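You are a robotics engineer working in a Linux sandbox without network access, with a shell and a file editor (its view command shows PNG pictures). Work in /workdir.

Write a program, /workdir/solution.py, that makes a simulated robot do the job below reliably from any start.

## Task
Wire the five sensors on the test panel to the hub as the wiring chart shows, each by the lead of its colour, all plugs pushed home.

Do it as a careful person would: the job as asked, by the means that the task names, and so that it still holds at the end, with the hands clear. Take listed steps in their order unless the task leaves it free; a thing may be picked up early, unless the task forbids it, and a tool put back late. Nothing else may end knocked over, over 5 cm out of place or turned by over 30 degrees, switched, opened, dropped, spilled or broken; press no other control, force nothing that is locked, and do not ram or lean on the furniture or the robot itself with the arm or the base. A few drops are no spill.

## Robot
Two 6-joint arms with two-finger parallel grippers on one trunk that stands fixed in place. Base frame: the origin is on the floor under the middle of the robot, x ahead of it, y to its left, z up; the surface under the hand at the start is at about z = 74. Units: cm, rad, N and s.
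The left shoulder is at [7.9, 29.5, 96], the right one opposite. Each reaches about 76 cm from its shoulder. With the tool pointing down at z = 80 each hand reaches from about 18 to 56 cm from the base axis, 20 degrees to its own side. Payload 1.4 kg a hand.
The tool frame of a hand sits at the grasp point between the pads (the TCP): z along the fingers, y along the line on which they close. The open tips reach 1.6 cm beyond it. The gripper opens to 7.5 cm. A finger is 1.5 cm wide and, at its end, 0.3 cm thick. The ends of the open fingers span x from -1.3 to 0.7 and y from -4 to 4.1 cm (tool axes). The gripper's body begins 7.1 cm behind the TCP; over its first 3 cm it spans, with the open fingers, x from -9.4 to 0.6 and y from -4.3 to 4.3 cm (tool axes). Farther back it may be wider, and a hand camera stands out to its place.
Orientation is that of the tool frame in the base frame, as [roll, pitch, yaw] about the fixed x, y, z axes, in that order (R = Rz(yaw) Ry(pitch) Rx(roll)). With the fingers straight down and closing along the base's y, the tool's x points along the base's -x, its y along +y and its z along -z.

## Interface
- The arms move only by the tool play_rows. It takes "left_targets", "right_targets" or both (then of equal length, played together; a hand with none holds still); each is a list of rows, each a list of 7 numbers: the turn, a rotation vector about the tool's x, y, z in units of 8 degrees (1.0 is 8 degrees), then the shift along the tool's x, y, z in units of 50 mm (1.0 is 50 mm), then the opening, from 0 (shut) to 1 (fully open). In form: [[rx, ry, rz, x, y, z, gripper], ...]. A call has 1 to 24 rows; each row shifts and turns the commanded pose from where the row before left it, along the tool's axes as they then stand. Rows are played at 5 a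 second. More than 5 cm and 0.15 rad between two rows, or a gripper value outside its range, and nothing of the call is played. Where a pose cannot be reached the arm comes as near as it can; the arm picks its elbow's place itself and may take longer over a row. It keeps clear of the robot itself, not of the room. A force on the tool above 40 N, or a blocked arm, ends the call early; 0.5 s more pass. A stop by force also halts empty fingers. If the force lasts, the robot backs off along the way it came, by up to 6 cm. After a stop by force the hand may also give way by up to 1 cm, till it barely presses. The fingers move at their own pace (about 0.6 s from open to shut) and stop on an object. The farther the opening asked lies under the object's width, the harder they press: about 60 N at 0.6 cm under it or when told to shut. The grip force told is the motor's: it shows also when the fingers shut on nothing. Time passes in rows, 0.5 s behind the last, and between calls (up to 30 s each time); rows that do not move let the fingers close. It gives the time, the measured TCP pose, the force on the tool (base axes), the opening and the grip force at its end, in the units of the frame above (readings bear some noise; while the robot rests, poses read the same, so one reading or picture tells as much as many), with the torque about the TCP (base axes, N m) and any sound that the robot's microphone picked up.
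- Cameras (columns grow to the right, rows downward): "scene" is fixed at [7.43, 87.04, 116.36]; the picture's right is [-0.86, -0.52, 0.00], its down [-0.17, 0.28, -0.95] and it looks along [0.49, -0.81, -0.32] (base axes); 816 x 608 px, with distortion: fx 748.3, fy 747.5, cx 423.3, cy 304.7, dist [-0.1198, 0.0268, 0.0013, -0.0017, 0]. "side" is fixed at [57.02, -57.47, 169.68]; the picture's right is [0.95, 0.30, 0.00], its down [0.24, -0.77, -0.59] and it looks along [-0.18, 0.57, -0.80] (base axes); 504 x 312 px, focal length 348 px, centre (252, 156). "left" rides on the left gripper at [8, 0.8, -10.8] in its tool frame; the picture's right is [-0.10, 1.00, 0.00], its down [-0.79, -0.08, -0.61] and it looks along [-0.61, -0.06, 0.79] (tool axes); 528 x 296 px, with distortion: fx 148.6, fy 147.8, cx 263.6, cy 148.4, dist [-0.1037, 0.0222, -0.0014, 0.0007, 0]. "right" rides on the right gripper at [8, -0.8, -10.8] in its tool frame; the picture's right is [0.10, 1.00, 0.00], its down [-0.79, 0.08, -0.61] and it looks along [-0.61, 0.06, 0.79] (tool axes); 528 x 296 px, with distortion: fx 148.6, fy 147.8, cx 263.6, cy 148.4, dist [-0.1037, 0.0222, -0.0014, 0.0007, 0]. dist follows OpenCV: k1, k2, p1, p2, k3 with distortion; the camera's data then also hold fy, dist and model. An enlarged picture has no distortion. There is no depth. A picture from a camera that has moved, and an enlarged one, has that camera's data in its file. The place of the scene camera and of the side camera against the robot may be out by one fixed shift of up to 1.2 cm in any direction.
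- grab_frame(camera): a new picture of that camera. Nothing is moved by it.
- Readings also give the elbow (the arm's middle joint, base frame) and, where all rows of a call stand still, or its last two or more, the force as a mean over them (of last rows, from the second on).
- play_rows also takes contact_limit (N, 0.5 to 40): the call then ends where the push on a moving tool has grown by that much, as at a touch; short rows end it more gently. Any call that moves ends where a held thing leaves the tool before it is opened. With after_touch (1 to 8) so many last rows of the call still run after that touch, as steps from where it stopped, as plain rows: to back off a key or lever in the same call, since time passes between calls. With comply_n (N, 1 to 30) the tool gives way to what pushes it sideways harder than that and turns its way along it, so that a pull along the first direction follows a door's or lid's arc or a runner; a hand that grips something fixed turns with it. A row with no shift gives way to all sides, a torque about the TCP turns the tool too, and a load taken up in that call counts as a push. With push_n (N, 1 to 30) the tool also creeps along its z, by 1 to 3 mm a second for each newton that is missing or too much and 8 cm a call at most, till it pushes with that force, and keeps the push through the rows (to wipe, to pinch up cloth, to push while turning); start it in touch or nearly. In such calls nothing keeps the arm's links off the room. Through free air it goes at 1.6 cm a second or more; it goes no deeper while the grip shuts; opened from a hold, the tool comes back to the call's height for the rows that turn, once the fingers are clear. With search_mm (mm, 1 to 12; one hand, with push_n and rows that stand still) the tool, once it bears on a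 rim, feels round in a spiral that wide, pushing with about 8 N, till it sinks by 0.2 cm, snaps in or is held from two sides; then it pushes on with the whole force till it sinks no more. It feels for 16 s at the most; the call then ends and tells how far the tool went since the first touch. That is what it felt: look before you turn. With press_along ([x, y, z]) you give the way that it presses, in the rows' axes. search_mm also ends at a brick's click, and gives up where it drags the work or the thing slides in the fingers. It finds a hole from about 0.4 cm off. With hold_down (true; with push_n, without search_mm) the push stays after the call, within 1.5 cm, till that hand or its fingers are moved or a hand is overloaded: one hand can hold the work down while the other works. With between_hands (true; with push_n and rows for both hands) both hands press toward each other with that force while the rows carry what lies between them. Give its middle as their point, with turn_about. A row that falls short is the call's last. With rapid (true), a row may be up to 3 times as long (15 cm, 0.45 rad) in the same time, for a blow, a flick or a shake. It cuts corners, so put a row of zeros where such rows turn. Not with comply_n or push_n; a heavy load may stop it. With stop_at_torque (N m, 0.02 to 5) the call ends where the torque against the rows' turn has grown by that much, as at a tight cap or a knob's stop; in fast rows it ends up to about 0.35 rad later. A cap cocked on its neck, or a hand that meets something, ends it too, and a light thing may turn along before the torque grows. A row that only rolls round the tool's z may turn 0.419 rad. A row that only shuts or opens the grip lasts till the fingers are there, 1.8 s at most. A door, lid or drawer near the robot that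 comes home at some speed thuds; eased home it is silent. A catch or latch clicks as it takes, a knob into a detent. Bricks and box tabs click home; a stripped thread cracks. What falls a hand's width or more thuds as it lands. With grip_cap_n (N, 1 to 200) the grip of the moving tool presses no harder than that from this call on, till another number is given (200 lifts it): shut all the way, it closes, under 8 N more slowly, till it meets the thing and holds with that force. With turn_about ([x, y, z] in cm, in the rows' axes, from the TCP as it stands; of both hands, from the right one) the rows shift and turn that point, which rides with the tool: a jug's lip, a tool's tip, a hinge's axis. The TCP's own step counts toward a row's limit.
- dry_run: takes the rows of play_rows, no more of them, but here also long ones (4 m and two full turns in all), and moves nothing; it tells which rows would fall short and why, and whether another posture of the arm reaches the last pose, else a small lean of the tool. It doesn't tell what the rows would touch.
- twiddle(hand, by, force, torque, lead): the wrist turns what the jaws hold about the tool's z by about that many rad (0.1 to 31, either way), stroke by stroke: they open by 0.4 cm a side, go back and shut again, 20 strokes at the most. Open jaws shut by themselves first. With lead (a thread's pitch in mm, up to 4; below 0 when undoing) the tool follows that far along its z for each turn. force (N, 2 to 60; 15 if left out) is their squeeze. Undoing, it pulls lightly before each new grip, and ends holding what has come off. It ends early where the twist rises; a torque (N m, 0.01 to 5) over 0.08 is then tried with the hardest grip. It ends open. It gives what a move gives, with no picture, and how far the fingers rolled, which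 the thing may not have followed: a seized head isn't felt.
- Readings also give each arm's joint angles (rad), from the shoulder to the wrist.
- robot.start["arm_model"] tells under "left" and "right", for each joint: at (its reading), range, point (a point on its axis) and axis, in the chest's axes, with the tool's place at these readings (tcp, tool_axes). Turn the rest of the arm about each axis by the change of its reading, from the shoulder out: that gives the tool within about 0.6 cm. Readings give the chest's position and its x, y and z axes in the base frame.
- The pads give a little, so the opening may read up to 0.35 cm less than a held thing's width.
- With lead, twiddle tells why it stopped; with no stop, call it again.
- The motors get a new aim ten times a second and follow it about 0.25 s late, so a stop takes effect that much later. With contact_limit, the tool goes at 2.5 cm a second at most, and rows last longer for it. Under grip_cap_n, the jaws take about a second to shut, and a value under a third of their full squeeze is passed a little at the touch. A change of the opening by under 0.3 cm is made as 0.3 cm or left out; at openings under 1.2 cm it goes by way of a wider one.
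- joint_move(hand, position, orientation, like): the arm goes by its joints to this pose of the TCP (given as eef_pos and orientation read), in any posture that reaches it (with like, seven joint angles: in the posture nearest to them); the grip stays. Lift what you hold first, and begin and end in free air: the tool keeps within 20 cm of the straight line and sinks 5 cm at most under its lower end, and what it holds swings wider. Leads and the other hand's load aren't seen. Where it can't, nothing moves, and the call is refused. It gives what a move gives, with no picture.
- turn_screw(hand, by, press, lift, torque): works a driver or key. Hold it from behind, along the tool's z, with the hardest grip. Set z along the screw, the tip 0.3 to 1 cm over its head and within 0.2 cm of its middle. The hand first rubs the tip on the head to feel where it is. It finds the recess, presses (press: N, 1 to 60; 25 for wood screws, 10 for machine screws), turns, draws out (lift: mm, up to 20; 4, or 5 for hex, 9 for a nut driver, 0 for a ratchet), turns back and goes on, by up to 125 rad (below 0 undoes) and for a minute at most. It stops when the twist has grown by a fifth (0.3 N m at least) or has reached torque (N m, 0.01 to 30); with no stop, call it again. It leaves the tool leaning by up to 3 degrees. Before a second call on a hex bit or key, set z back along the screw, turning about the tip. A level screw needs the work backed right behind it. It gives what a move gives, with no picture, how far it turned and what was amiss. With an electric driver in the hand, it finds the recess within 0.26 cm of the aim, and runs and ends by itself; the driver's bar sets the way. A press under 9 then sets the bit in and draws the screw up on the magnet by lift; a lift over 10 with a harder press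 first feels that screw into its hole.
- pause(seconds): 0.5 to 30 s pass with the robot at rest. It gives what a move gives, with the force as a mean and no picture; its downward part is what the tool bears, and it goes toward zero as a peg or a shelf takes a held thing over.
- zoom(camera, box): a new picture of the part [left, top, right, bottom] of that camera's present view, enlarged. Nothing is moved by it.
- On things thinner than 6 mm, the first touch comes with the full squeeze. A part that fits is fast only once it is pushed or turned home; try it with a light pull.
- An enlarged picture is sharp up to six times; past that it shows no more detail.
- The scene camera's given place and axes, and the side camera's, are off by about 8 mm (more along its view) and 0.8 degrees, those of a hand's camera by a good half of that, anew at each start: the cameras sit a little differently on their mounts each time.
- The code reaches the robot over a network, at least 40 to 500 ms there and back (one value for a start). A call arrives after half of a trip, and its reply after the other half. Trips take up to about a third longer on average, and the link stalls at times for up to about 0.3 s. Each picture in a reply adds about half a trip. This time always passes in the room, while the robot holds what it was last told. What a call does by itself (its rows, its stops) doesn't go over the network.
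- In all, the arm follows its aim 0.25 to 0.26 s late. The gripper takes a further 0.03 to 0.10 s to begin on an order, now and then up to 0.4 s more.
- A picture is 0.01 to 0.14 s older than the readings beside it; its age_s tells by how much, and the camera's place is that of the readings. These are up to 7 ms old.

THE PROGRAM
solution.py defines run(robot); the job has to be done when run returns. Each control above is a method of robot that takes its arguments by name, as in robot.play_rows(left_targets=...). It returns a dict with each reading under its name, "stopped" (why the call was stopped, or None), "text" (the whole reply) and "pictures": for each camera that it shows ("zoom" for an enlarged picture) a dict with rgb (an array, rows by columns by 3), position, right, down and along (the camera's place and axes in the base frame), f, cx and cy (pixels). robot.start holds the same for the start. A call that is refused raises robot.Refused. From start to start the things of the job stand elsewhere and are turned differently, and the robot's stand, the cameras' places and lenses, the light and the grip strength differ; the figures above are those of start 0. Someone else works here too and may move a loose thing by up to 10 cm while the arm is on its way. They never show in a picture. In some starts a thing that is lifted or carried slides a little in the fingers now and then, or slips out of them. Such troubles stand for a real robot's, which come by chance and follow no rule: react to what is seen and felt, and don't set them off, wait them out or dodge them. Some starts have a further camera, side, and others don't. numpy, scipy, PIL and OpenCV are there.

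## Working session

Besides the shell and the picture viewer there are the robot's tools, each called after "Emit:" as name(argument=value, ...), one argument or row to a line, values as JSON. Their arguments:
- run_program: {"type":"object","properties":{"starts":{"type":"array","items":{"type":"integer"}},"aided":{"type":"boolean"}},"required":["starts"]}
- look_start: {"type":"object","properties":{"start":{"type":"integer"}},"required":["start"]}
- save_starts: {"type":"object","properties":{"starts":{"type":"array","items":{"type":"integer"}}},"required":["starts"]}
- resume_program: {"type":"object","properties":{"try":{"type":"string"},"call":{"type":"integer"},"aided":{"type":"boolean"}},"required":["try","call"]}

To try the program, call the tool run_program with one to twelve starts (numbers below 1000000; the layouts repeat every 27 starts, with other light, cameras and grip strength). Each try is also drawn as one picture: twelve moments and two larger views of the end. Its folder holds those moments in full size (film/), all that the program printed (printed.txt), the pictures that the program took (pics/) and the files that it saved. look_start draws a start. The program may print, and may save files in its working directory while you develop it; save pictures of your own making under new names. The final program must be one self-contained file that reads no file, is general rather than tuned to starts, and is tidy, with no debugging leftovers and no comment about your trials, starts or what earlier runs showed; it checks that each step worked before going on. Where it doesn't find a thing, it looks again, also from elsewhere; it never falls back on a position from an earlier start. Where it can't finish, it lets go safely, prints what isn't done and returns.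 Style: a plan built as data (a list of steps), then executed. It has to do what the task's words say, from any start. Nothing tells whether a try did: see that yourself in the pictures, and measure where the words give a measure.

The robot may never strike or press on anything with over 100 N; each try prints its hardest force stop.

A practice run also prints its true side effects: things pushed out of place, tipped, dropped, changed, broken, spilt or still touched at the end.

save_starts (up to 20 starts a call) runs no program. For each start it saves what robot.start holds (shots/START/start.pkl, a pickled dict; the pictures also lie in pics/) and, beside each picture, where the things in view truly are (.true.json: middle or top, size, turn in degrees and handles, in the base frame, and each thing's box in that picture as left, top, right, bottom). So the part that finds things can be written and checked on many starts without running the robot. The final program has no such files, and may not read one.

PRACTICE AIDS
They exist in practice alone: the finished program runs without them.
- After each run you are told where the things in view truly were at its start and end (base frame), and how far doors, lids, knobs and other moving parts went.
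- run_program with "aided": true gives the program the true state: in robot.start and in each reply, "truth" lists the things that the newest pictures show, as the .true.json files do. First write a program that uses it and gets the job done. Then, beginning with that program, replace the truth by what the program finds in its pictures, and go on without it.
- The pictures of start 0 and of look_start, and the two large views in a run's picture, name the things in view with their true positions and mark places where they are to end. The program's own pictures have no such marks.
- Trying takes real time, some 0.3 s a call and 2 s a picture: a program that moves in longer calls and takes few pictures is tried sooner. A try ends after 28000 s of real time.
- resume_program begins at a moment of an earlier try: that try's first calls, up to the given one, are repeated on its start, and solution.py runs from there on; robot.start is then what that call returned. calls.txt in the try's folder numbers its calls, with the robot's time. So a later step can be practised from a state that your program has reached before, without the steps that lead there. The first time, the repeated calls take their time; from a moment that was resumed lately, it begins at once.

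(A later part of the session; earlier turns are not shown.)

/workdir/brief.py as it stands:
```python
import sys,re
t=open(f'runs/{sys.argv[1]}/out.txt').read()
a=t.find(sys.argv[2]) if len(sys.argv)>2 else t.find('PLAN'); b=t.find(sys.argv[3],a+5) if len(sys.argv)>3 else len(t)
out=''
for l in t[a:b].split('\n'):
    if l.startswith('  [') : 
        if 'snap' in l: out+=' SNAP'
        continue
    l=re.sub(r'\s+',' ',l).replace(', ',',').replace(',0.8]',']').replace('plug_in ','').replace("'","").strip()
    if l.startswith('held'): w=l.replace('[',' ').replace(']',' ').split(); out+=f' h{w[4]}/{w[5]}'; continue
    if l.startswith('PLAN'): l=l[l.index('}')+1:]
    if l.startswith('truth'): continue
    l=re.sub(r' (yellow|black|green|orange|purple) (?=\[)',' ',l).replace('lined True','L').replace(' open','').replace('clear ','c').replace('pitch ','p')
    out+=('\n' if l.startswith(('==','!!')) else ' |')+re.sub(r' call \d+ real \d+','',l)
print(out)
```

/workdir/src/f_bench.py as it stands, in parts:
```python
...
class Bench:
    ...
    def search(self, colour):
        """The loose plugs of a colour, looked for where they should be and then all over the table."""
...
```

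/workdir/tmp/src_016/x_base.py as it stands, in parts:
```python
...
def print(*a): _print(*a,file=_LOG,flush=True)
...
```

Emit:
run_program(
  starts=[132,133,190,191,192,193,194,196,205,211,214,215],
)

```text
start 132: the program ran to its end; ended at 799 s after 468 calls; force stops 0; side effects: none; picture: runs/021_start132/film.png
truly, at the start (base frame, cm): yellow lead middle [30.2, -11.5, 74.3]; yellow plug middle [39.6, -6.3, 74.7], turned -76.0 degrees; yellow plug middle [40.9, -11.8, 74.7], turned -76.0 degrees; orange lead middle [45.3, -49.2, 74.3]; orange plug middle [53.2, -42.0, 74.7], turned -63.0 degrees; orange plug middle [55.8, -47.0, 74.7], turned -63.0 degrees; green lead middle [42.9, 27.1, 74.3]; green plug middle [53.2, 24.1, 74.7], turned -121.0 degrees; green plug middle [50.3, 19.3, 74.7], turned -121.0 degrees; purple lead middle [29.4, 1.6, 74.3]; purple plug middle [39.2, 5.8, 74.7], turned -82.0 degrees; purple plug middle [39.9, 0.2, 74.7], turned -82.0 degrees; black lead middle [33.3, -25.2, 74.3]; black plug middle [43.4, -21.7, 74.7], turned -86.0 degrees; black plug middle [43.8, -27.3, 74.7], turned -86.0 degrees
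truly, at the end (base frame, cm): yellow lead middle [39.3, 3.0, 76.7]; yellow plug middle [47.6, -3.7, 78.0], turned -90.0 degrees; yellow plug middle [47.6, 10.5, 78.0], turned -90.0 degrees; orange lead middle [38.9, -5.0, 76.6]; orange plug middle [47.6, 5.5, 78.0], turned -89.0 degrees; orange plug middle [47.6, -15.1, 78.0], turned -91.0 degrees; green lead middle [39.7, -10.1, 77.6]; green plug middle [47.5, -20.5, 78.1], turned -90.0 degrees; green plug middle [47.6, 0.1, 78.0], turned -90.0 degrees; purple lead middle [39.5, -16.6, 76.9]; purple plug middle [47.6, -25.5, 78.1], turned -90.0 degrees; purple plug middle [47.6, -7.5, 78.0], turned -89.0 degrees; black lead middle [38.6, -21.0, 76.7]; black plug middle [47.6, -11.3, 78.0], turned -90.0 degrees; black plug middle [47.6, -30.5, 78.1], turned -90.0 degrees
plug_in yellow A 1 - the yellow plug did not snap into A

start 133: the program ran to its end; ended at 825 s after 561 calls; force stops 0; side effects: none; picture: runs/021_start133/film.png
truly, at the start (base frame, cm): yellow lead middle [32.2, -5.0, 74.5]; yellow plug middle [42.4, -4.4, 74.8], turned -102.0 degrees; yellow plug middle [42.2, -9.6, 74.7], turned -101.0 degrees; orange lead middle [40.3, -31.0, 74.3]; orange plug middle [50.3, -34.7, 74.7], turned -126.0 degrees; orange plug middle [47.1, -39.3, 74.7], turned -126.0 degrees; green lead middle [55.2, 19.7, 74.5]; green plug middle [64.9, 19.3, 74.7], turned -95.0 degrees; green plug middle [64.4, 13.7, 74.7], turned -95.0 degrees; purple lead middle [30.9, 2.4, 74.5]; purple plug middle [39.0, 9.7, 74.7], turned -62.0 degrees; purple plug middle [40.9, 4.6, 74.7], turned -61.0 degrees; black lead middle [30.6, -14.2, 74.3]; black plug middle [41.1, -16.0, 74.7], turned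 -115.0 degrees; black plug middle [38.8, -21.1, 74.7], turned -115.0 degrees
truly, at the end (base frame, cm): yellow lead middle [39.4, 7.9, 76.9]; yellow plug middle [47.6, 1.3, 78.0], turned -90.0 degrees; yellow plug middle [47.6, 15.5, 78.0], turned -89.0 degrees; orange lead middle [38.9, 0.1, 76.7]; orange plug middle [47.6, 10.5, 78.0], turned -90.0 degrees; orange plug middle [47.6, -10.1, 78.0], turned -91.0 degrees; green lead middle [40.1, -5.3, 77.7]; green plug middle [47.6, -15.5, 78.0], turned -90.0 degrees; green plug middle [47.6, 5.1, 78.0], turned -89.0 degrees; purple lead middle [38.3, -11.5, 76.8]; purple plug middle [47.5, -20.5, 78.0], turned 89.0 degrees; purple plug middle [47.6, -2.5, 77.9], turned 91.0 degrees; black lead middle [34.7, -16.1, 75.6]; black plug middle [35.2, -2.6, 75.1], turned -36.0 degrees; black plug middle [47.4, -25.4, 78.0], turned -93.0 degrees
plug_in purple D 1 - the fingers stopped 2.1 cm short of the purple plug
plug_in purple D 1 - the fingers stopped 1.8 cm short of the purple plug
plug_in purple D 1 - the fingers stopped 1.3 cm short of the purple plug
plug_in yellow 2 1 - the yellow plug did not snap into 2

start 190: the program ran to its end; ended at 950 s after 620 calls; force stops 0; side effects: none; picture: runs/021_start190/film.png
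truly, at the start (base frame, cm): yellow lead middle [36.5, -4.3, 74.3]; yellow plug middle [47.0, -2.7, 74.7], turned -97.0 degrees; yellow plug middle [46.4, -8.3, 74.7], turned -97.0 degrees; orange lead middle [41.2, -35.9, 74.3]; orange plug middle [51.6, -33.3, 74.7], turned -91.0 degrees; orange plug middle [51.5, -38.9, 74.7], turned -91.0 degrees; green lead middle [34.9, 25.4, 74.3]; green plug middle [45.5, 26.7, 74.7], turned -98.0 degrees; green plug middle [44.7, 21.1, 74.7], turned -98.0 degrees; purple lead middle [36.2, 9.4, 74.3]; purple plug middle [46.7, 7.6, 74.7], turned -115.0 degrees; purple plug middle [44.4, 2.5, 74.7], turned -115.0 degrees; black lead middle [29.7, -19.6, 74.3]; black plug middle [37.4, -12.2, 74.7], turned -61.0 degrees; black plug middle [40.1, -17.1, 74.7], turned -61.0 degrees
truly, at the end (base frame, cm): yellow lead middle [39.2, 8.1, 76.8]; yellow plug middle [47.6, 1.4, 78.1], turned -92.0 degrees; yellow plug middle [47.6, 15.5, 78.0], turned -90.0 degrees; orange lead middle [38.9, 0.0, 76.5]; orange plug middle [47.6, 10.5, 78.0], turned -90.0 degrees; orange plug middle [47.6, -10.1, 78.0], turned -91.0 degrees; green lead middle [39.7, -5.1, 77.5]; green plug middle [47.6, -15.5, 78.0], turned -90.0 degrees; green plug middle [47.6, 5.1, 78.0], turned -89.0 degrees; purple lead middle [39.4, -11.6, 76.8]; purple plug middle [47.5, -20.5, 78.0], turned -90.0 degrees; purple plug middle [47.6, -2.5, 78.0], turned -90.0 degrees; black lead middle [38.6, -16.0, 76.6]; black plug middle [47.6, -6.3, 78.0], turned -89.0 degrees; black plug middle [47.5, -25.5, 78.0], turned -90.0 degrees
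plug_in black P 1 - the black plug did not snap into P
plug_in purple 3 1 - the purple plug did not snap into 3
plug_in yellow A 1 - the yellow plug did not snap into A

start 191: the program ran to its end; ended at 484 s after 383 calls; force stops 0; side effects: none; picture: runs/021_start191/film.png
truly, at the start (base frame, cm): yellow lead middle [35.7, 4.5, 74.3]; yellow plug middle [46.3, 3.4, 74.7], turned -111.0 degrees; yellow plug middle [44.3, -1.9, 74.7], turned -111.0 degrees; orange lead middle [39.5, -32.7, 74.3]; orange plug middle [49.9, -30.2, 74.7], turned -92.0 degrees; orange plug middle [49.8, -35.8, 74.7], turned -92.0 degrees; green lead middle [38.5, 37.5, 74.3]; green plug middle [48.9, 35.0, 74.7], turned -118.0 degrees; green plug middle [46.2, 30.1, 74.7], turned -118.0 degrees; purple lead middle [32.8, 20.9, 74.3]; purple plug middle [43.0, 17.9, 74.7], turned -121.0 degrees; purple plug middle [40.1, 13.1, 74.7], turned -121.0 degrees; black lead middle [27.4, -13.6, 74.3]; black plug middle [35.8, -7.1, 74.7], turned -68.0 degrees; black plug middle [38.0, -12.3, 74.7], turned -68.0 degrees; wiring chart middle [68.4, 11.2, 87.3], turned -91.0 degrees
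truly, at the end (base frame, cm): yellow lead middle [39.2, 13.0, 76.8]; yellow plug middle [47.6, 6.3, 78.0], turned -90.0 degrees; yellow plug middle [47.5, 20.5, 78.0], turned -90.0 degrees; orange lead middle [38.9, 5.1, 76.5]; orange plug middle [47.5, 15.5, 78.0], turned -90.0 degrees; orange plug middle [47.6, -5.1, 78.0], turned -91.0 degrees; green lead middle [39.8, -0.2, 77.4]; green plug middle [47.6, -10.5, 78.0], turned -90.0 degrees; green plug middle [47.6, 10.1, 78.0], turned -90.0 degrees; purple lead middle [39.4, -6.6, 76.8]; purple plug middle [47.6, -15.5, 78.1], turned -91.0 degrees; purple plug middle [47.6, 2.5, 78.0], turned -90.0 degrees; black lead middle [38.6, -10.9, 76.4]; black plug middle [47.6, -1.3, 78.0], turned -90.0 degrees; black plug middle [47.5, -20.5, 78.0], turned -91.0 degrees

start 192: the program ran to its end; ended at 686 s after 543 calls; force stops 0; side effects: none; picture: runs/021_start192/film.png
truly, at the start (base frame, cm): yellow lead middle [33.6, 5.3, 74.3]; yellow plug middle [43.4, 9.4, 74.7], turned -83.0 degrees; yellow plug middle [44.1, 3.8, 74.7], turned -82.0 degrees; orange lead middle [48.7, -31.0, 74.3]; orange plug middle [55.4, -22.7, 74.7], turned -54.0 degrees; orange plug middle [58.7, -27.2, 74.7], turned -54.0 degrees; green lead middle [41.6, 37.5, 74.3]; green plug middle [51.7, 41.0, 74.7], turned -86.0 degrees; green plug middle [52.1, 35.4, 74.7], turned -86.0 degrees; purple lead middle [40.9, 16.7, 74.3]; purple plug middle [51.6, 16.7, 74.7], turned -105.0 degrees; purple plug middle [50.2, 11.3, 74.7], turned -105.0 degrees; black lead middle [40.5, -15.1, 74.3]; black plug middle [49.1, -8.8, 74.7], turned -69.0 degrees; black plug middle [51.2, -14.0, 74.7], turned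 -69.0 degrees
truly, at the end (base frame, cm): yellow lead middle [44.1, 17.9, 76.7]; yellow plug middle [52.6, 11.3, 78.0], turned -90.0 degrees; yellow plug middle [52.5, 25.5, 78.0], turned -89.0 degrees; orange lead middle [44.0, 9.9, 76.5]; orange plug middle [52.6, 20.5, 78.0], turned -89.0 degrees; orange plug middle [52.6, -0.1, 78.0], turned -90.0 degrees; green lead middle [44.7, 4.8, 77.4]; green plug middle [52.6, -5.5, 78.0], turned -90.0 degrees; green plug middle [52.6, 15.1, 78.0], turned -90.0 degrees; purple lead middle [44.7, -1.7, 76.7]; purple plug middle [52.6, -10.5, 78.0], turned -91.0 degrees; purple plug middle [52.6, 7.5, 78.0], turned -89.0 degrees; black lead middle [43.7, -6.0, 76.4]; black plug middle [52.6, 3.7, 78.0], turned -90.0 degrees; black plug middle [52.6, -15.5, 78.0], turned -90.0 degrees
plug_in black 4 -1 - the black plug did not snap into 4
plug_in purple D 1 - the purple plug did not snap into D

start 193: the program ran to its end; ended at 605 s after 412 calls; force stops 1, the hardest at 40 N; side effects: none; picture: runs/021_start193/film.png
truly, at the start (base frame, cm): yellow lead middle [36.3, -12.5, 74.5]; yellow plug middle [45.9, -8.1, 74.7], turned -79.0 degrees; yellow plug middle [46.9, -13.0, 74.8], turned -80.0 degrees; orange lead middle [35.3, -37.8, 74.3]; orange plug middle [43.4, -30.8, 74.7], turned -64.0 degrees; orange plug middle [45.8, -35.9, 74.7], turned -64.0 degrees; green lead middle [40.3, 21.3, 74.3]; green plug middle [50.6, 18.8, 74.7], turned -119.0 degrees; green plug middle [47.9, 13.9, 74.7], turned -119.0 degrees; purple lead middle [39.9, 4.1, 74.3]; purple plug middle [50.4, 5.6, 74.7], turned -97.0 degrees; purple plug middle [49.7, 0.0, 74.7], turned -97.0 degrees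; black lead middle [39.6, -16.1, 74.3]; black plug middle [50.0, -18.8, 74.7], turned -119.0 degrees; black plug middle [47.1, -23.6, 74.7], turned -117.0 degrees
truly, at the end (base frame, cm): yellow lead middle [44.3, 3.2, 76.7]; yellow plug middle [52.6, -3.6, 78.1], turned -93.0 degrees; yellow plug middle [52.6, 10.5, 78.0], turned -90.0 degrees; orange lead middle [43.9, -5.0, 76.6]; orange plug middle [52.6, 5.5, 78.0], turned -89.0 degrees; orange plug middle [52.6, -15.1, 78.0], turned -91.0 degrees; green lead middle [44.7, -10.1, 77.5]; green plug middle [52.5, -20.5, 78.0], turned -91.0 degrees; green plug middle [52.6, 0.1, 78.0], turned -90.0 degrees; purple lead middle [44.4, -16.5, 76.8]; purple plug middle [52.6, -25.5, 78.0], turned -91.0 degrees; purple plug middle [52.6, -7.5, 78.0], turned -90.0 degrees; black lead middle [43.6, -20.9, 76.6]; black plug middle [52.6, -11.3, 78.0], turned -90.0 degrees; black plug middle [52.5, -30.5, 78.0], turned -91.0 degrees

start 194: the program ran to its end; ended at 682 s after 436 calls; force stops 0; side effects: none; picture: runs/021_start194/film.png
truly, at the start (base frame, cm): yellow lead middle [34.5, -7.4, 74.5]; yellow plug middle [43.3, -2.4, 74.7], turned -75.0 degrees; yellow plug middle [44.8, -4.9, 74.8], turned -65.0 degrees; orange lead middle [42.3, -27.6, 74.3]; orange plug middle [52.8, -29.7, 74.7], turned -116.0 degrees; orange plug middle [50.3, -34.7, 74.7], turned -116.0 degrees; green lead middle [35.3, 24.6, 74.3]; green plug middle [45.9, 23.4, 74.7], turned -111.0 degrees; green plug middle [43.8, 18.2, 74.7], turned -111.0 degrees; purple lead middle [41.5, 2.0, 74.3]; purple plug middle [51.3, 5.2, 74.7], turned -80.0 degrees; purple plug middle [52.3, -0.3,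 74.7], turned -80.0 degrees; black lead middle [35.8, -9.3, 74.5]; black plug middle [46.1, -11.9, 74.7], turned -120.0 degrees; black plug middle [43.4, -16.8, 74.7], turned -118.0 degrees
truly, at the end (base frame, cm): yellow lead middle [44.2, 8.0, 76.8]; yellow plug middle [52.6, 1.3, 78.0], turned -90.0 degrees; yellow plug middle [52.5, 15.5, 78.1], turned -90.0 degrees; orange lead middle [43.9, 0.0, 76.6]; orange plug middle [52.6, 10.5, 78.0], turned -89.0 degrees; orange plug middle [52.6, -10.1, 78.0], turned -91.0 degrees; green lead middle [44.7, -5.1, 77.6]; green plug middle [52.6, -15.5, 78.1], turned -91.0 degrees; green plug middle [52.6, 5.1, 78.0], turned -90.0 degrees; purple lead middle [46.8, -12.3, 77.1]; purple plug middle [52.6, -20.5, 78.1], turned 87.0 degrees; purple plug middle [52.6, -2.5, 78.0], turned 90.0 degrees; black lead middle [43.6, -15.9, 76.6]; black plug middle [52.6, -6.3, 78.0], turned -90.0 degrees; black plug middle [52.5, -25.5, 78.0], turned -91.0 degrees

start 196: the program ran to its end; ended at 549 s after 416 calls; force stops 0; side effects: none; picture: runs/021_start196/film.png
truly, at the start (base frame, cm): yellow lead middle [40.8, -11.9, 74.3]; yellow plug middle [51.2, -9.5, 74.7], turned -92.0 degrees; yellow plug middle [50.9, -15.1, 74.7], turned -92.0 degrees; orange lead middle [42.8, -36.8, 74.3]; orange plug middle [53.4, -36.6, 74.7], turned -104.0 degrees; orange plug middle [52.1, -42.0, 74.7], turned -104.0 degrees; green lead middle [36.5, 21.1, 74.3]; green plug middle [47.1, 19.7, 74.7], turned -112.0 degrees; green plug middle [45.0, 14.6, 74.7], turned -112.0 degrees; purple lead middle [39.8, 5.5, 74.3]; purple plug middle [50.2, 7.9, 74.7], turned -92.0 degrees; purple plug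 middle [50.0, 2.3, 74.7], turned -92.0 degrees; black lead middle [41.7, -28.0, 74.3]; black plug middle [51.6, -24.0, 74.7], turned -83.0 degrees; black plug middle [52.3, -29.5, 74.7], turned -83.0 degrees
truly, at the end (base frame, cm): yellow lead middle [44.2, 2.9, 76.8]; yellow plug middle [52.6, -3.7, 78.0], turned -90.0 degrees; yellow plug middle [52.6, 10.5, 78.1], turned -88.0 degrees; orange lead middle [43.9, -5.1, 76.5]; orange plug middle [52.6, 5.5, 78.0], turned -89.0 degrees; orange plug middle [52.6, -15.1, 78.0], turned -90.0 degrees; green lead middle [44.7, -10.2, 77.5]; green plug middle [52.6, -20.5, 78.0], turned -90.0 degrees; green plug middle [52.6, 0.1, 78.0], turned -89.0 degrees; purple lead middle [44.4, -16.7, 76.8]; purple plug middle [52.5, -25.5, 78.0], turned -89.0 degrees; purple plug middle [52.6, -7.5, 78.0], turned -89.0 degrees; black lead middle [43.5, -21.1, 76.5]; black plug middle [52.5, -11.4, 78.0], turned -88.0 degrees; black plug middle [52.5, -30.5, 78.0], turned -89.0 degrees

start 205: the program ran to its end; ended at 704 s after 500 calls; force stops 0; side effects: none; picture: runs/021_start205/film.png
truly, at the start (base frame, cm): yellow lead middle [36.3, -14.0, 74.3]; yellow plug middle [46.8, -11.9, 74.7], turned -93.0 degrees; yellow plug middle [46.4, -17.5, 74.7], turned -93.0 degrees; orange lead middle [52.0, -46.9, 74.3]; orange plug middle [62.5, -45.2, 74.7], turned -96.0 degrees; orange plug middle [61.9, -50.8, 74.7], turned -96.0 degrees; green lead middle [36.9, 16.2, 74.3]; green plug middle [47.5, 17.5, 74.7], turned -98.0 degrees; green plug middle [46.7, 12.0, 74.7], turned -98.0 degrees; purple lead middle [40.3, 7.2, 74.3]; purple plug middle [50.6, 4.5, 74.7], turned -120.0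 degrees; purple plug middle [47.9, -0.3, 74.7], turned -120.0 degrees; black lead middle [33.2, -27.8, 74.3]; black plug middle [43.1, -24.0, 74.7], turned -84.0 degrees; black plug middle [43.7, -29.6, 74.7], turned -84.0 degrees
truly, at the end (base frame, cm): yellow lead middle [44.4, -2.1, 76.7]; yellow plug middle [52.6, -8.7, 78.0], turned -90.0 degrees; yellow plug middle [52.6, 5.5, 78.0], turned -89.0 degrees; orange lead middle [44.0, -10.0, 76.4]; orange plug middle [52.6, 0.5, 78.0], turned -90.0 degrees; orange plug middle [52.5, -20.1, 78.0], turned -91.0 degrees; green lead middle [44.8, -15.1, 77.3]; green plug middle [52.5, -25.5, 78.0], turned -91.0 degrees; green plug middle [52.6, -4.9, 78.0], turned -90.0 degrees; purple lead middle [44.5, -21.6, 76.8]; purple plug middle [52.5, -30.5, 78.0], turned -90.0 degrees; purple plug middle [52.6, -12.5, 78.0], turned -90.0 degrees; black lead middle [43.6, -26.0, 76.5]; black plug middle [52.6, -16.3, 78.0], turned -90.0 degrees; black plug middle [52.5, -35.5, 78.0], turned -91.0 degrees
plug_in yellow A 1 - the yellow plug did not snap into A
plug_in yellow 2 1 - the yellow plug did not snap into 2

start 211: the program ran to its end; ended at 846 s after 608 calls; force stops 0; side effects: none; picture: runs/021_start211/film.png
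truly, at the start (base frame, cm): yellow lead middle [34.9, -9.9, 74.3]; yellow plug middle [45.3, -12.0, 74.7], turned -116.0 degrees; yellow plug middle [42.9, -17.0, 74.7], turned -116.0 degrees; orange lead middle [31.4, -37.8, 74.3]; orange plug middle [41.3, -33.8, 74.7], turned -83.0 degrees; orange plug middle [42.0, -39.3, 74.7], turned -83.0 degrees; green lead middle [54.4, 17.5, 74.3]; green plug middle [64.3, 21.3, 74.7], turned -84.0 degrees; green plug middle [64.9, 15.7, 74.7], turned -84.0 degrees; purple lead middle [35.3, -0.8, 74.3]; purple plug middle [44.5, 4.7, 74.7], turned -74.0 degrees; purple plug middle [46.0, -0.6, 74.7], turned -74.0 degrees; black lead middle [33.6, -22.9, 74.3]; black plug middle [44.1, -21.3, 74.7], turned -97.0 degrees; black plug middle [43.5, -26.9, 74.7], turned -97.0 degrees
truly, at the end (base frame, cm): yellow lead middle [39.4, -2.1, 76.8]; yellow plug middle [47.6, -8.7, 78.0], turned -90.0 degrees; yellow plug middle [47.6, 5.5, 78.0], turned -89.0 degrees; orange lead middle [38.9, -10.0, 76.4]; orange plug middle [47.6, 0.4, 78.0], turned -88.0 degrees; orange plug middle [47.5, -20.1, 78.0], turned -91.0 degrees; green lead middle [40.1, -15.2, 77.0]; green plug middle [47.5, -25.5, 77.9], turned -93.0 degrees; green plug middle [47.6, -4.9, 78.0], turned -89.0 degrees; purple lead middle [39.6, -21.7, 76.7]; purple plug middle [47.6, -30.5, 78.0], turned -91.0 degrees; purple plug middle [47.6, -12.6, 78.0], turned -88.0 degrees; black lead middle [38.6, -26.0, 76.4]; black plug middle [47.6, -16.3, 78.0], turned -90.0 degrees; black plug middle [47.5, -35.5, 78.0], turned -91.0 degrees
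plug_in purple D 1 - the purple plug did not snap into D
plug_in green C 1 - the green plug did not snap into C
plug_in yellow 2 1 - the yellow plug did not snap into 2

start 214: the program ran to its end; ended at 763 s after 549 calls; force stops 0; side effects: none; picture: runs/021_start214/film.png
truly, at the start (base frame, cm): yellow lead middle [32.2, -5.0, 74.5]; yellow plug middle [42.4, -4.4, 74.8], turned -102.0 degrees; yellow plug middle [42.2, -9.6, 74.7], turned -101.0 degrees; orange lead middle [40.3, -31.0, 74.3]; orange plug middle [50.3, -34.7, 74.7], turned -126.0 degrees; orange plug middle [47.1, -39.3, 74.7], turned -126.0 degrees; green lead middle [55.2, 19.7, 74.5]; purple lead middle [30.9, 2.4, 74.5]; purple plug middle [39.0, 9.7, 74.7], turned -62.0 degrees; purple plug middle [40.9, 4.6, 74.7], turned -61.0 degrees; black lead middle [30.6, -14.2, 74.3]; black plug middle [41.1, -16.0, 74.7], turned -115.0 degrees; black plug middle [38.8, -21.1, 74.7], turned -115.0 degrees
truly, at the end (base frame, cm): yellow lead middle [39.2, 7.9, 76.9]; yellow plug middle [47.6, 1.3, 78.0], turned -90.0 degrees; yellow plug middle [47.6, 15.5, 78.0], turned -89.0 degrees; orange lead middle [39.0, 0.0, 76.4]; orange plug middle [47.6, 10.5, 78.0], turned -89.0 degrees; orange plug middle [47.6, -10.1, 78.0], turned -91.0 degrees; green lead middle [39.9, -5.3, 77.5]; green plug middle [47.6, -15.5, 78.0], turned -90.0 degrees; green plug middle [47.6, 5.1, 78.0], turned -89.0 degrees; purple lead middle [38.5, -11.4, 76.3]; purple plug middle [47.6, -20.5, 78.0], turned 90.0 degrees; purple plug middle [47.6, -2.5, 77.9], turned 91.0 degrees; black lead middle [34.2, -21.0, 77.7]; black plug middle [32.0, -23.3, 74.8], turned 175.0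 degrees; black plug middle [47.5, -25.5, 78.1], turned 90.0 degrees

start 215: the program ran to its end; ended at 597 s after 403 calls; force stops 0; side effects: none; picture: runs/021_start215/film.png
truly, at the start (base frame, cm): yellow lead middle [34.3, -13.9, 74.5]; yellow plug middle [42.6, -6.7, 74.7], turned -63.0 degrees; yellow plug middle [44.5, -11.9, 74.8], turned -62.0 degrees; orange lead middle [38.4, -38.6, 74.3]; orange plug middle [49.0, -37.4, 74.7], turned -99.0 degrees; orange plug middle [48.2, -42.9, 74.7], turned -99.0 degrees; green lead middle [51.4, 29.7, 74.3]; green plug middle [61.9, 28.1, 74.7], turned -114.0 degrees; green plug middle [59.7, 23.0, 74.7], turned -114.0 degrees; purple lead middle [41.3, 3.5, 74.3]; purple plug middle [51.4, 7.0, 74.7], turned -86.0 degrees; purple plug middle [51.8, 1.4, 74.7], turned -86.0 degrees; black lead middle [35.6, -16.0, 74.3]; black plug middle [46.4, -16.6, 74.7], turned -108.0 degrees; black plug middle [44.3, -21.8, 74.7], turned -107.0 degrees
truly, at the end (base frame, cm): yellow lead middle [44.2, 3.0, 76.8]; yellow plug middle [52.6, -3.7, 78.0], turned -90.0 degrees; yellow plug middle [52.6, 10.5, 78.1], turned -89.0 degrees; orange lead middle [43.9, -5.0, 76.6]; orange plug middle [52.6, 5.5, 78.0], turned -89.0 degrees; orange plug middle [52.5, -15.1, 78.0], turned -91.0 degrees; green lead middle [44.7, -10.1, 77.5]; green plug middle [52.5, -20.5, 78.0], turned -90.0 degrees; green plug middle [52.6, 0.1, 78.0], turned -90.0 degrees; purple lead middle [44.5, -16.7, 76.8]; purple plug middle [52.5, -25.5, 78.0], turned -90.0 degrees; purple plug middle [52.6, -7.5, 78.0], turned -89.0 degrees; black lead middle [43.5, -21.0, 76.7]; black plug middle [52.6, -11.3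, 78.0], turned -89.0 degrees; black plug middle [52.5, -30.5, 78.0], turned -90.0 degrees
```

```bash
cd /workdir; python3 brief.py 021_start214 | sed -E 's/ h-?[0-9.]+\/[0-9.]+//g' | cut -c1-520; echo;  python3 brief.py 021_start133 "== inspect" | sed -E 's/ h-?[0-9.]+\/[0-9.]+//g' | cut -c1-520
```

```text
 | [(move_lead,green,21.0,37.0),(move_lead,yellow,36.0,51.0),(plug_in,black,P,1),(plug_in,black,4,1),(plug_in,purple,3,1),(plug_in,purple,D,1),(plug_in,orange,5,1),(plug_in,orange,B,1),(plug_in,green,1,1),(plug_in,green,C,1),(plug_in,yellow,A,1),(plug_in,yellow,2,1)]
== move_lead green 21.0 37.0 0 |saw 33 [([14.9,22.2],-5),([14.4,16.7],-5)] |NO SIGHT 37 |placed 38 [ 0.1 -0.04 0. ] p0 c0.56 None |took left [4] 3.0 [ 0.06 -0.03 -0.07] p-0 |put ([-8.0,27.0],0) |saw 39 [([-7.9,27.0],-24)] |saw 41 [([-8.0,26.9],-25)]
== move_lead yellow 36.0 51.0 0 |saw 43 [([-7.6,-1.8],-12),([-7.7,-7.0],-11)] |placed 48 [0.19 0.12 0. ] p0 c0.68 None |took left [0] 3.0 [-0.13 0. -0.07] p-0 |put ([-8.0,36.0],0) |saw 49 [([-7.9,35.4],18)] |saw 51 [([-16.4,44.7],50),([-7.9,35.4],18)]
== black P 1 0 |saw 54 [([-11.2,-18.3],-25),([-8.9,-13.2],-25)] |placed 59 [0.01 0.09 0. ] p0 c0.51 None |took right [0] 3.0 [-0.04 0. -0.07] p-0 |L 0.0 [-1.74 -0.07 0.1 ] SNAP
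== black 4 1 0 |saw 63 [([-7.8,-14.2],30)] |placed 67 [ 0.12 -0.2 0. ] p0 c0.54 None |took right [0] 3.0 [-0.13 0. -0.07] p-0 |L 0.0 [-1.69 0.07 0.08] SNAP
== purple 3 1 0 |saw 71 [([-18.1,0.7],-76),([-16.7,3.1],-31)] |placed 76 [0.12 0.12 0. ] p0 c0.65 None |took left [0] 3.0 [-0.16 0. -0.07] p-0 |L 0.0 [-1.8 -0.09 -0.03] SNAP
== purple D 1 0 |saw 80 [([-5.4,-4.7],-7)] |placed 84 [-1. -0.3 0. ] p0 c0.42 None |took right [16] 3.0 [-0.82 0. -0.13] p-1 |put ([-8.0,5.0],0) |saw 85 [([-5.5,3.5],30)] |placed 89 [-0.44 0.06 0.6 ] p-14 c0.66 None |took right [0] 3.0 [-0.27 0. 0.45] p-0 |L 0.0 [-1.79 -0.09 0.06] SNAP
== orange 5 1 0 |saw 93 [([-2.7,-36.3],-36),([0.5,-31.8],-36)] |NO SIGHT 97 |placed 98 [0.12 0.12 0. ] p0 c0.71 None |took right [0] 3.0 [-0.12 0. -0.07] p-0 |L 0.0 [-1.71 0.02 -0.01] SNAP
== orange B 1 0 |saw 102 [([-15.3,8.2],73)] |placed 106 [-0.19 -0.08 0. ] p0 c0.73 None |took right [0] 3.0 [-0.15 0. -0.07] p-0 |L 0.0 [-1.76 0.08 0.08] |L 0.2 [-1.73 -0.08 0.16] |L -0.2 [-1.76 0.02 -0.29] SNAP
== green 1 1 0 |saw 120 [([-7.8,26.9],-25)] |saw 122 [([-19.7,20.3],-68),([-7.8,26.9],-26)] |placed 127 [0.31 0. 0. ] p0 c0.62 None |took left [0] 3.0 [-0.09 0. -0.07] p0 |L 0.0 [-1.8 -0.1 -0.06] SNAP
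== green C 1 0 |saw 131 [([-7.0,23.9],55)] |placed 135 [ 0.06 -0.16 0. ] p0 c0.68 None |took right [0] 3.0 [-0.23 0. -0.07] p-1 |L 0.0 [-1.7 0.09 0.07] SNAP
== yellow A 1 0 |saw 139 [([-16.1,44.7],52),([-7.8,35.2],23)] |placed 144 [ 0.06 -0.24 0. ] p0 c0.67 None |took left [0] 3.0 [-0.18 0. -0.07] p-0 |L 0.0 [-1.7 -0.04 -0. ] SNAP
== yellow 2 1 0 |saw 148 [([-14.7,36.8],78)] |NO SIGHT 151 |placed 152 [-0.13 0. 0. ] p0 c0.69 None |took left [0] 3.0 [-0.18 0. -0.07] p-0 |NO SIGHT 153 |L 0.0 [-1.74 0.07 -0.09] |L 0.2 [-1.76 0.04 0.2 ] SNAP
== inspect 0 |depth 161 B orange -0.0 |depth 161 1 green -0.01 |depth 161 A yellow -0.0 |depth 162 4 black None |depth 162 3 purple 0.06 |depth 162 2 yellow -0.13 |depth 163 D purple -0.06 |depth 163 5 orange -0.07 |depth 163 C green -0.01 |depth 164 P black 0.56 |depth 165 4 black None |NO SIGHT 166 |depth 166 P black 0.68 |depth 167 4 black -0.81 |depth 168 P black 0.56 |depth 169 P black 0.61 | [(plug_in,black,P,1)]
== black P 1 0 |saw 170 [([-0.9,-22.5],-5)] |placed 174 [-1.71 -0.27 3.04] p10 c0.55 RAISED None |took right [16] 3.0 [0.12 0. 0.46] p-0 |put ([-8.0,23.0],35) |saw 175 [([-8.2,23.2],17)] |placed 179 [ 0.06 -0.09 0.34] p-8 c0.47 None |took right [0] 3.0 [-0.15 0. 0.25] p-9 |NO SIGHT 182 |NO SIGHT 183 |NO SIGHT 184 |L 0.0 [-1.9 0. -0.1] |NO SIGHT 187 |L 0.2 [-1.68 0.11 0.23] SNAP
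== inspect 0 |depth 189 B orange -0.0 |depth 189 1 green -0.0 |depth 189 A yellow -0.01 |depth 190 4 black None |depth 190 3 purple 0.06 |depth 190 2 yellow -0.07 |depth 191 D purple -0.01 |depth 191 5 orange -0.08 |depth 191 C green -0.0 |depth 192 P black -0.01 |depth 193 4 black None |depth 194 4 black -0.88 |END calls 549 real 2261 |


== inspect 0 |depth 184 B orange -0.01 |depth 184 1 green -0.01 |depth 184 A yellow 0.0 |depth 185 4 black None |depth 185 3 purple 0.06 |depth 185 2 yellow -0.12 |depth 186 D purple 0.05 |depth 186 5 orange -0.12 |depth 186 C green -0.0 |depth 187 P black 0.24 |depth 188 4 black None |depth 189 4 black None |depth 190 4 black 0.3 |END calls 561 real 2338 |
```

View /workdir/runs/021_start214/film.png

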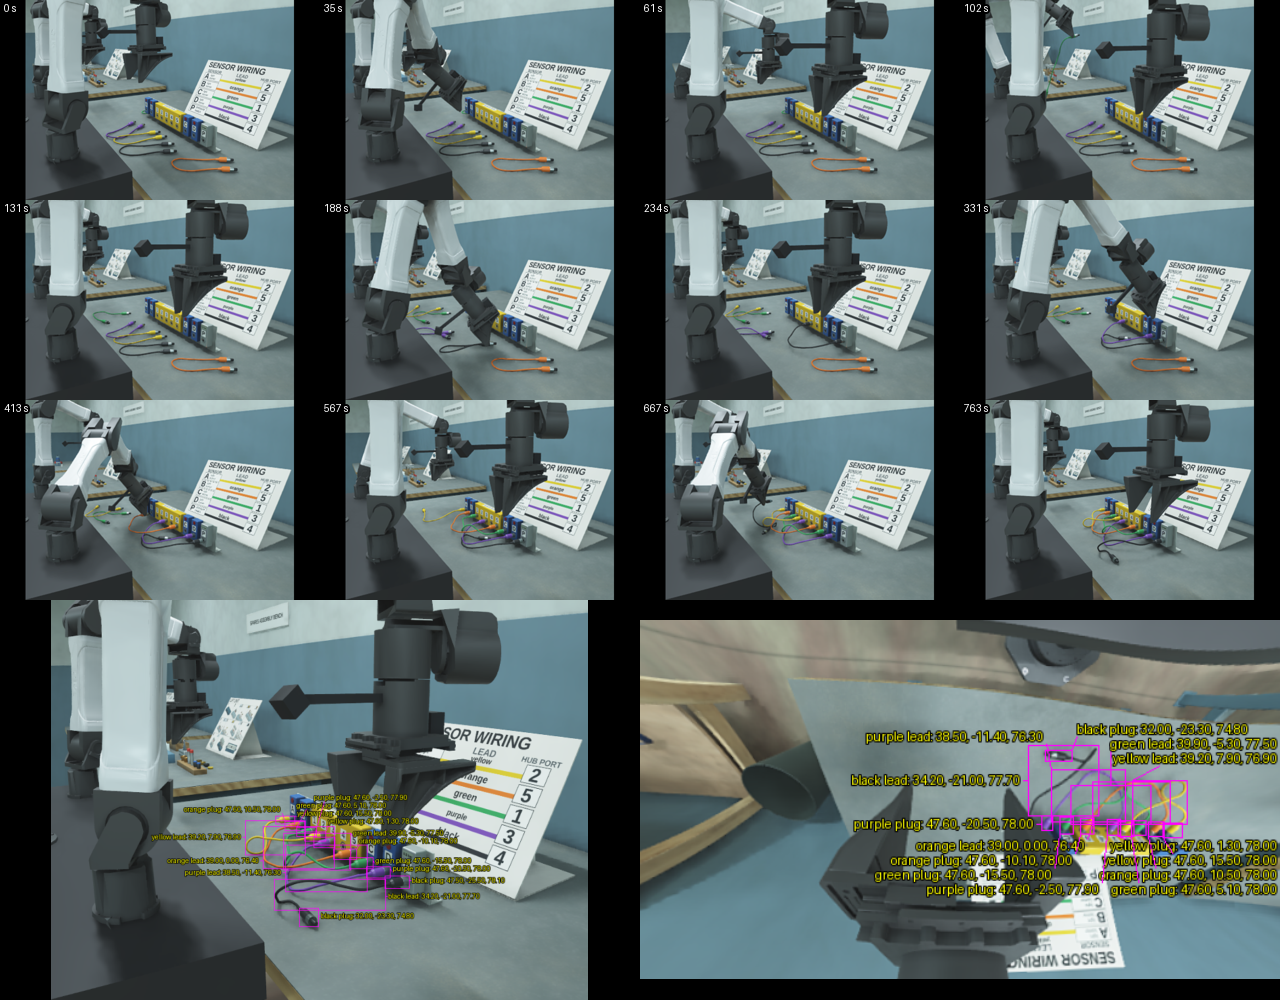

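```bash
cd /workdir; cat > t_snap.py <<'E'
import re,glob,sys,collections,numpy as np
for pat in sys.argv[1:]:
    R=[]
    for f in sorted(glob.glob(f'runs/{pat}/out.txt')):
        L=open(f).read().split('\n'); moves=0; cur=None
        for i,l in enumerate(L):
            if l.startswith('== plug_in'): cur=l.split()[2:4]
            if 'took' in l: side=l.split()[1]; start=i
            m=re.search(r'lined (\w+) (\S+) \[(.*)\]',l)
            if m:
                v=list(map(float,m[3].split())); n=sum('n=2 ' in x for x in L[start:i]); start=i
                snap=m[1]=='True' and any('snap' in x for x in L[i+1:i+3])
                pre=re.search(r'\] \[(.*?)\] F=\[(.*?)\]',L[i+1]); last=[x for x in L[:i] if x.startswith('  [') and 'play_rows' in x][-1]
                F=re.search(r'F=\[(.*?)\]',last)[1]
                R.append(dict(f=f.split('/')[1],c=cur,side=side,ok=m[1]=='True',bias=float(m[2]),v=v,n=n,snap=snap,F=F))
    print(pat,len(R))
    for b in (0,.2,-.2):
        S=[r for r in R if r['bias']==b]; print('  bias',b,len(S),'lined',sum(r['ok'] for r in S),'snap',sum(r['snap'] for r in S))
    S=[r for r in R if r['bias']==0 and r['ok']]
    for key,name in ((lambda r:r['n'],'moves'),(lambda r:r['side'],'side'),(lambda r:r['c'][1],'socket'),(lambda r:r['f'][4:],'run'),(lambda r:round(r['v'][2]*10),'z'),(lambda r:round(r['v'][1]*10),'y')):
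        D=collections.defaultdict(list)
        for r in S: D[key(r)].append(r['snap'])
        print('  ',name,' '.join(f'{k}:{sum(v)}/{len(v)}' for k,v in sorted(D.items())))
E
python3 t_snap.py '019*' '020*' '021*'; python3 brief.py 021_start190 | grep -B1 FAILED | cut -c1-700
```

```text
019* 73
  bias 0 61 lined 60 snap 50
  bias 0.2 11 lined 11 snap 10
  bias -0.2 1 lined 0 snap 0
   moves 2:26/27 3:14/19 4:10/14
   side left:27/31 right:23/29
   socket 1:5/6 2:6/6 3:5/6 4:5/6 5:3/6 A:4/7 B:5/6 C:6/6 D:5/5 P:6/6
   run start0:8/10 start12:9/10 start17:9/10 start18:9/10 start6:6/10 start9:9/10
   z -2:3/4 -1:10/12 0:21/24 1:16/20
   y -2:0/1 -1:8/9 0:30/37 1:11/12 2:1/1
020* 131
  bias 0 113 lined 110 snap 97
  bias 0.2 16 lined 15 snap 14
  bias -0.2 2 lined 1 snap 0
   moves 2:50/50 3:31/39 4:16/20 5:0/1
   side left:35/42 right:62/68
   socket 1:8/10 2:10/10 3:10/11 4:11/12 5:11/12 A:7/9 B:10/11 C:10/11 D:9/12 P:11/12
   run start116:9/10 start118:10/10 start119:10/10 start121:10/10 start122:7/10 start123:9/11 start127:8/9 start128:8/9 start129:8/10 start131:10/10 start132:4/5 start133:4/6
   z -3:2/2 -2:6/7 -1:11/13 0:51/60 1:27/28
   y -2:3/4 -1:25/28 0:54/61 1:13/15 2:2/2
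021* 187
  bias 0 133 lined 132 snap 94
  bias 0.2 39 lined 39 snap 24
  bias -0.2 15 lined 15 snap 3
   moves 2:43/47 3:31/41 4:8/16 5:2/2 6:4/7 7:2/5 8:2/4 9:0/2 10:0/3 11:2/5
   side left:32/55 right:62/77
   socket 1:9/12 2:7/15 3:12/13 4:9/12 5:9/12 A:7/15 B:7/12 C:12/13 D:11/14 P:11/14
   run start132:9/11 start133:7/11 start190:5/13 start191:8/10 start192:9/11 start193:9/10 start194:9/10 start196:6/10 start205:9/12 start211:7/13 start214:8/11 start215:8/10
   z -1:9/17 0:58/83 1:26/30 2:0/1 3:1/1
   y -1:21/31 0:59/81 1:14/20
== black P 1 0 |saw 40 [([-12.6,-10.3],30),([-9.8,-15.2],30)] |placed 45 [ 0.18 -0.08 0. ] p0 c0.57 None |took right [0] 3.0 [-0.01 0. -0.07] p-0 h-0.12/0.43 h0.03/0.38 h0.03/0.41 |L 0.0 [-1.67 -0.07 0.01] h0.08/0.40 h-0.12/0.42 h-0.13/0.44 h-0.08/0.44 |L 0.2 [-1.77 0.04 0.19] h0.08/0.56 h0.08/0.46 h0.08/0.44 h0.08/0.47 |L -0.2 [-1.88 -0.08 -0.25]
!! FAILED the black plug did not snap into P |put ([-8.0,-22.0],0)
--
== purple 3 1 0 |saw 78 [([-2.9,10.6],-25),([-5.3,5.5],-26)] |placed 83 [ 0. -0.08 0. ] p0 c0.70 None |took left [0] 3.0 [ 0.1 0. -0.07] p0 h0.13/0.72 h0.13/0.72 h0.05/0.73 h0.1/0.73 |L 0.0 [-1.73 0.05 -0.01] h0.15/0.72 h0.15/0.73 h0.15/0.74 h0.15/0.74 |L 0.2 [-1.7 0.06 0.18] h0.15/0.72 h0.15/0.72 h0.13/0.72 h0.08/0.73 h0.08/0.73 |L -0.2 [-1.89 0.06 -0.33]
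!! FAILED the purple plug did not snap into 3 |put ([-8.0,1.2],0)
--
== yellow A 1 0 |saw 162 [([-14.9,47.3],44),([-8.0,38.0],15)] |placed 167 [ 0.06 -0.12 0. ] p0 c0.69 None |took left [0] 3.0 [-0.04 0. -0.07] p-0 h0.15/0.72 h0.15/0.70 h0.18/0.70 h0.18/0.73 |L 0.0 [-1.8 0.04 -0.05] h0.15/0.73 h0.13/0.72 h0.18/0.72 h0.18/0.73 |L 0.2 [-1.76 0.01 0.25] h0.18/0.76 h0.18/0.72 h0.13/0.72 |L -0.2 [-1.86 -0.1 -0.21]
!! FAILED the yellow plug did not snap into A |put ([-8.0,18.0],0)
```

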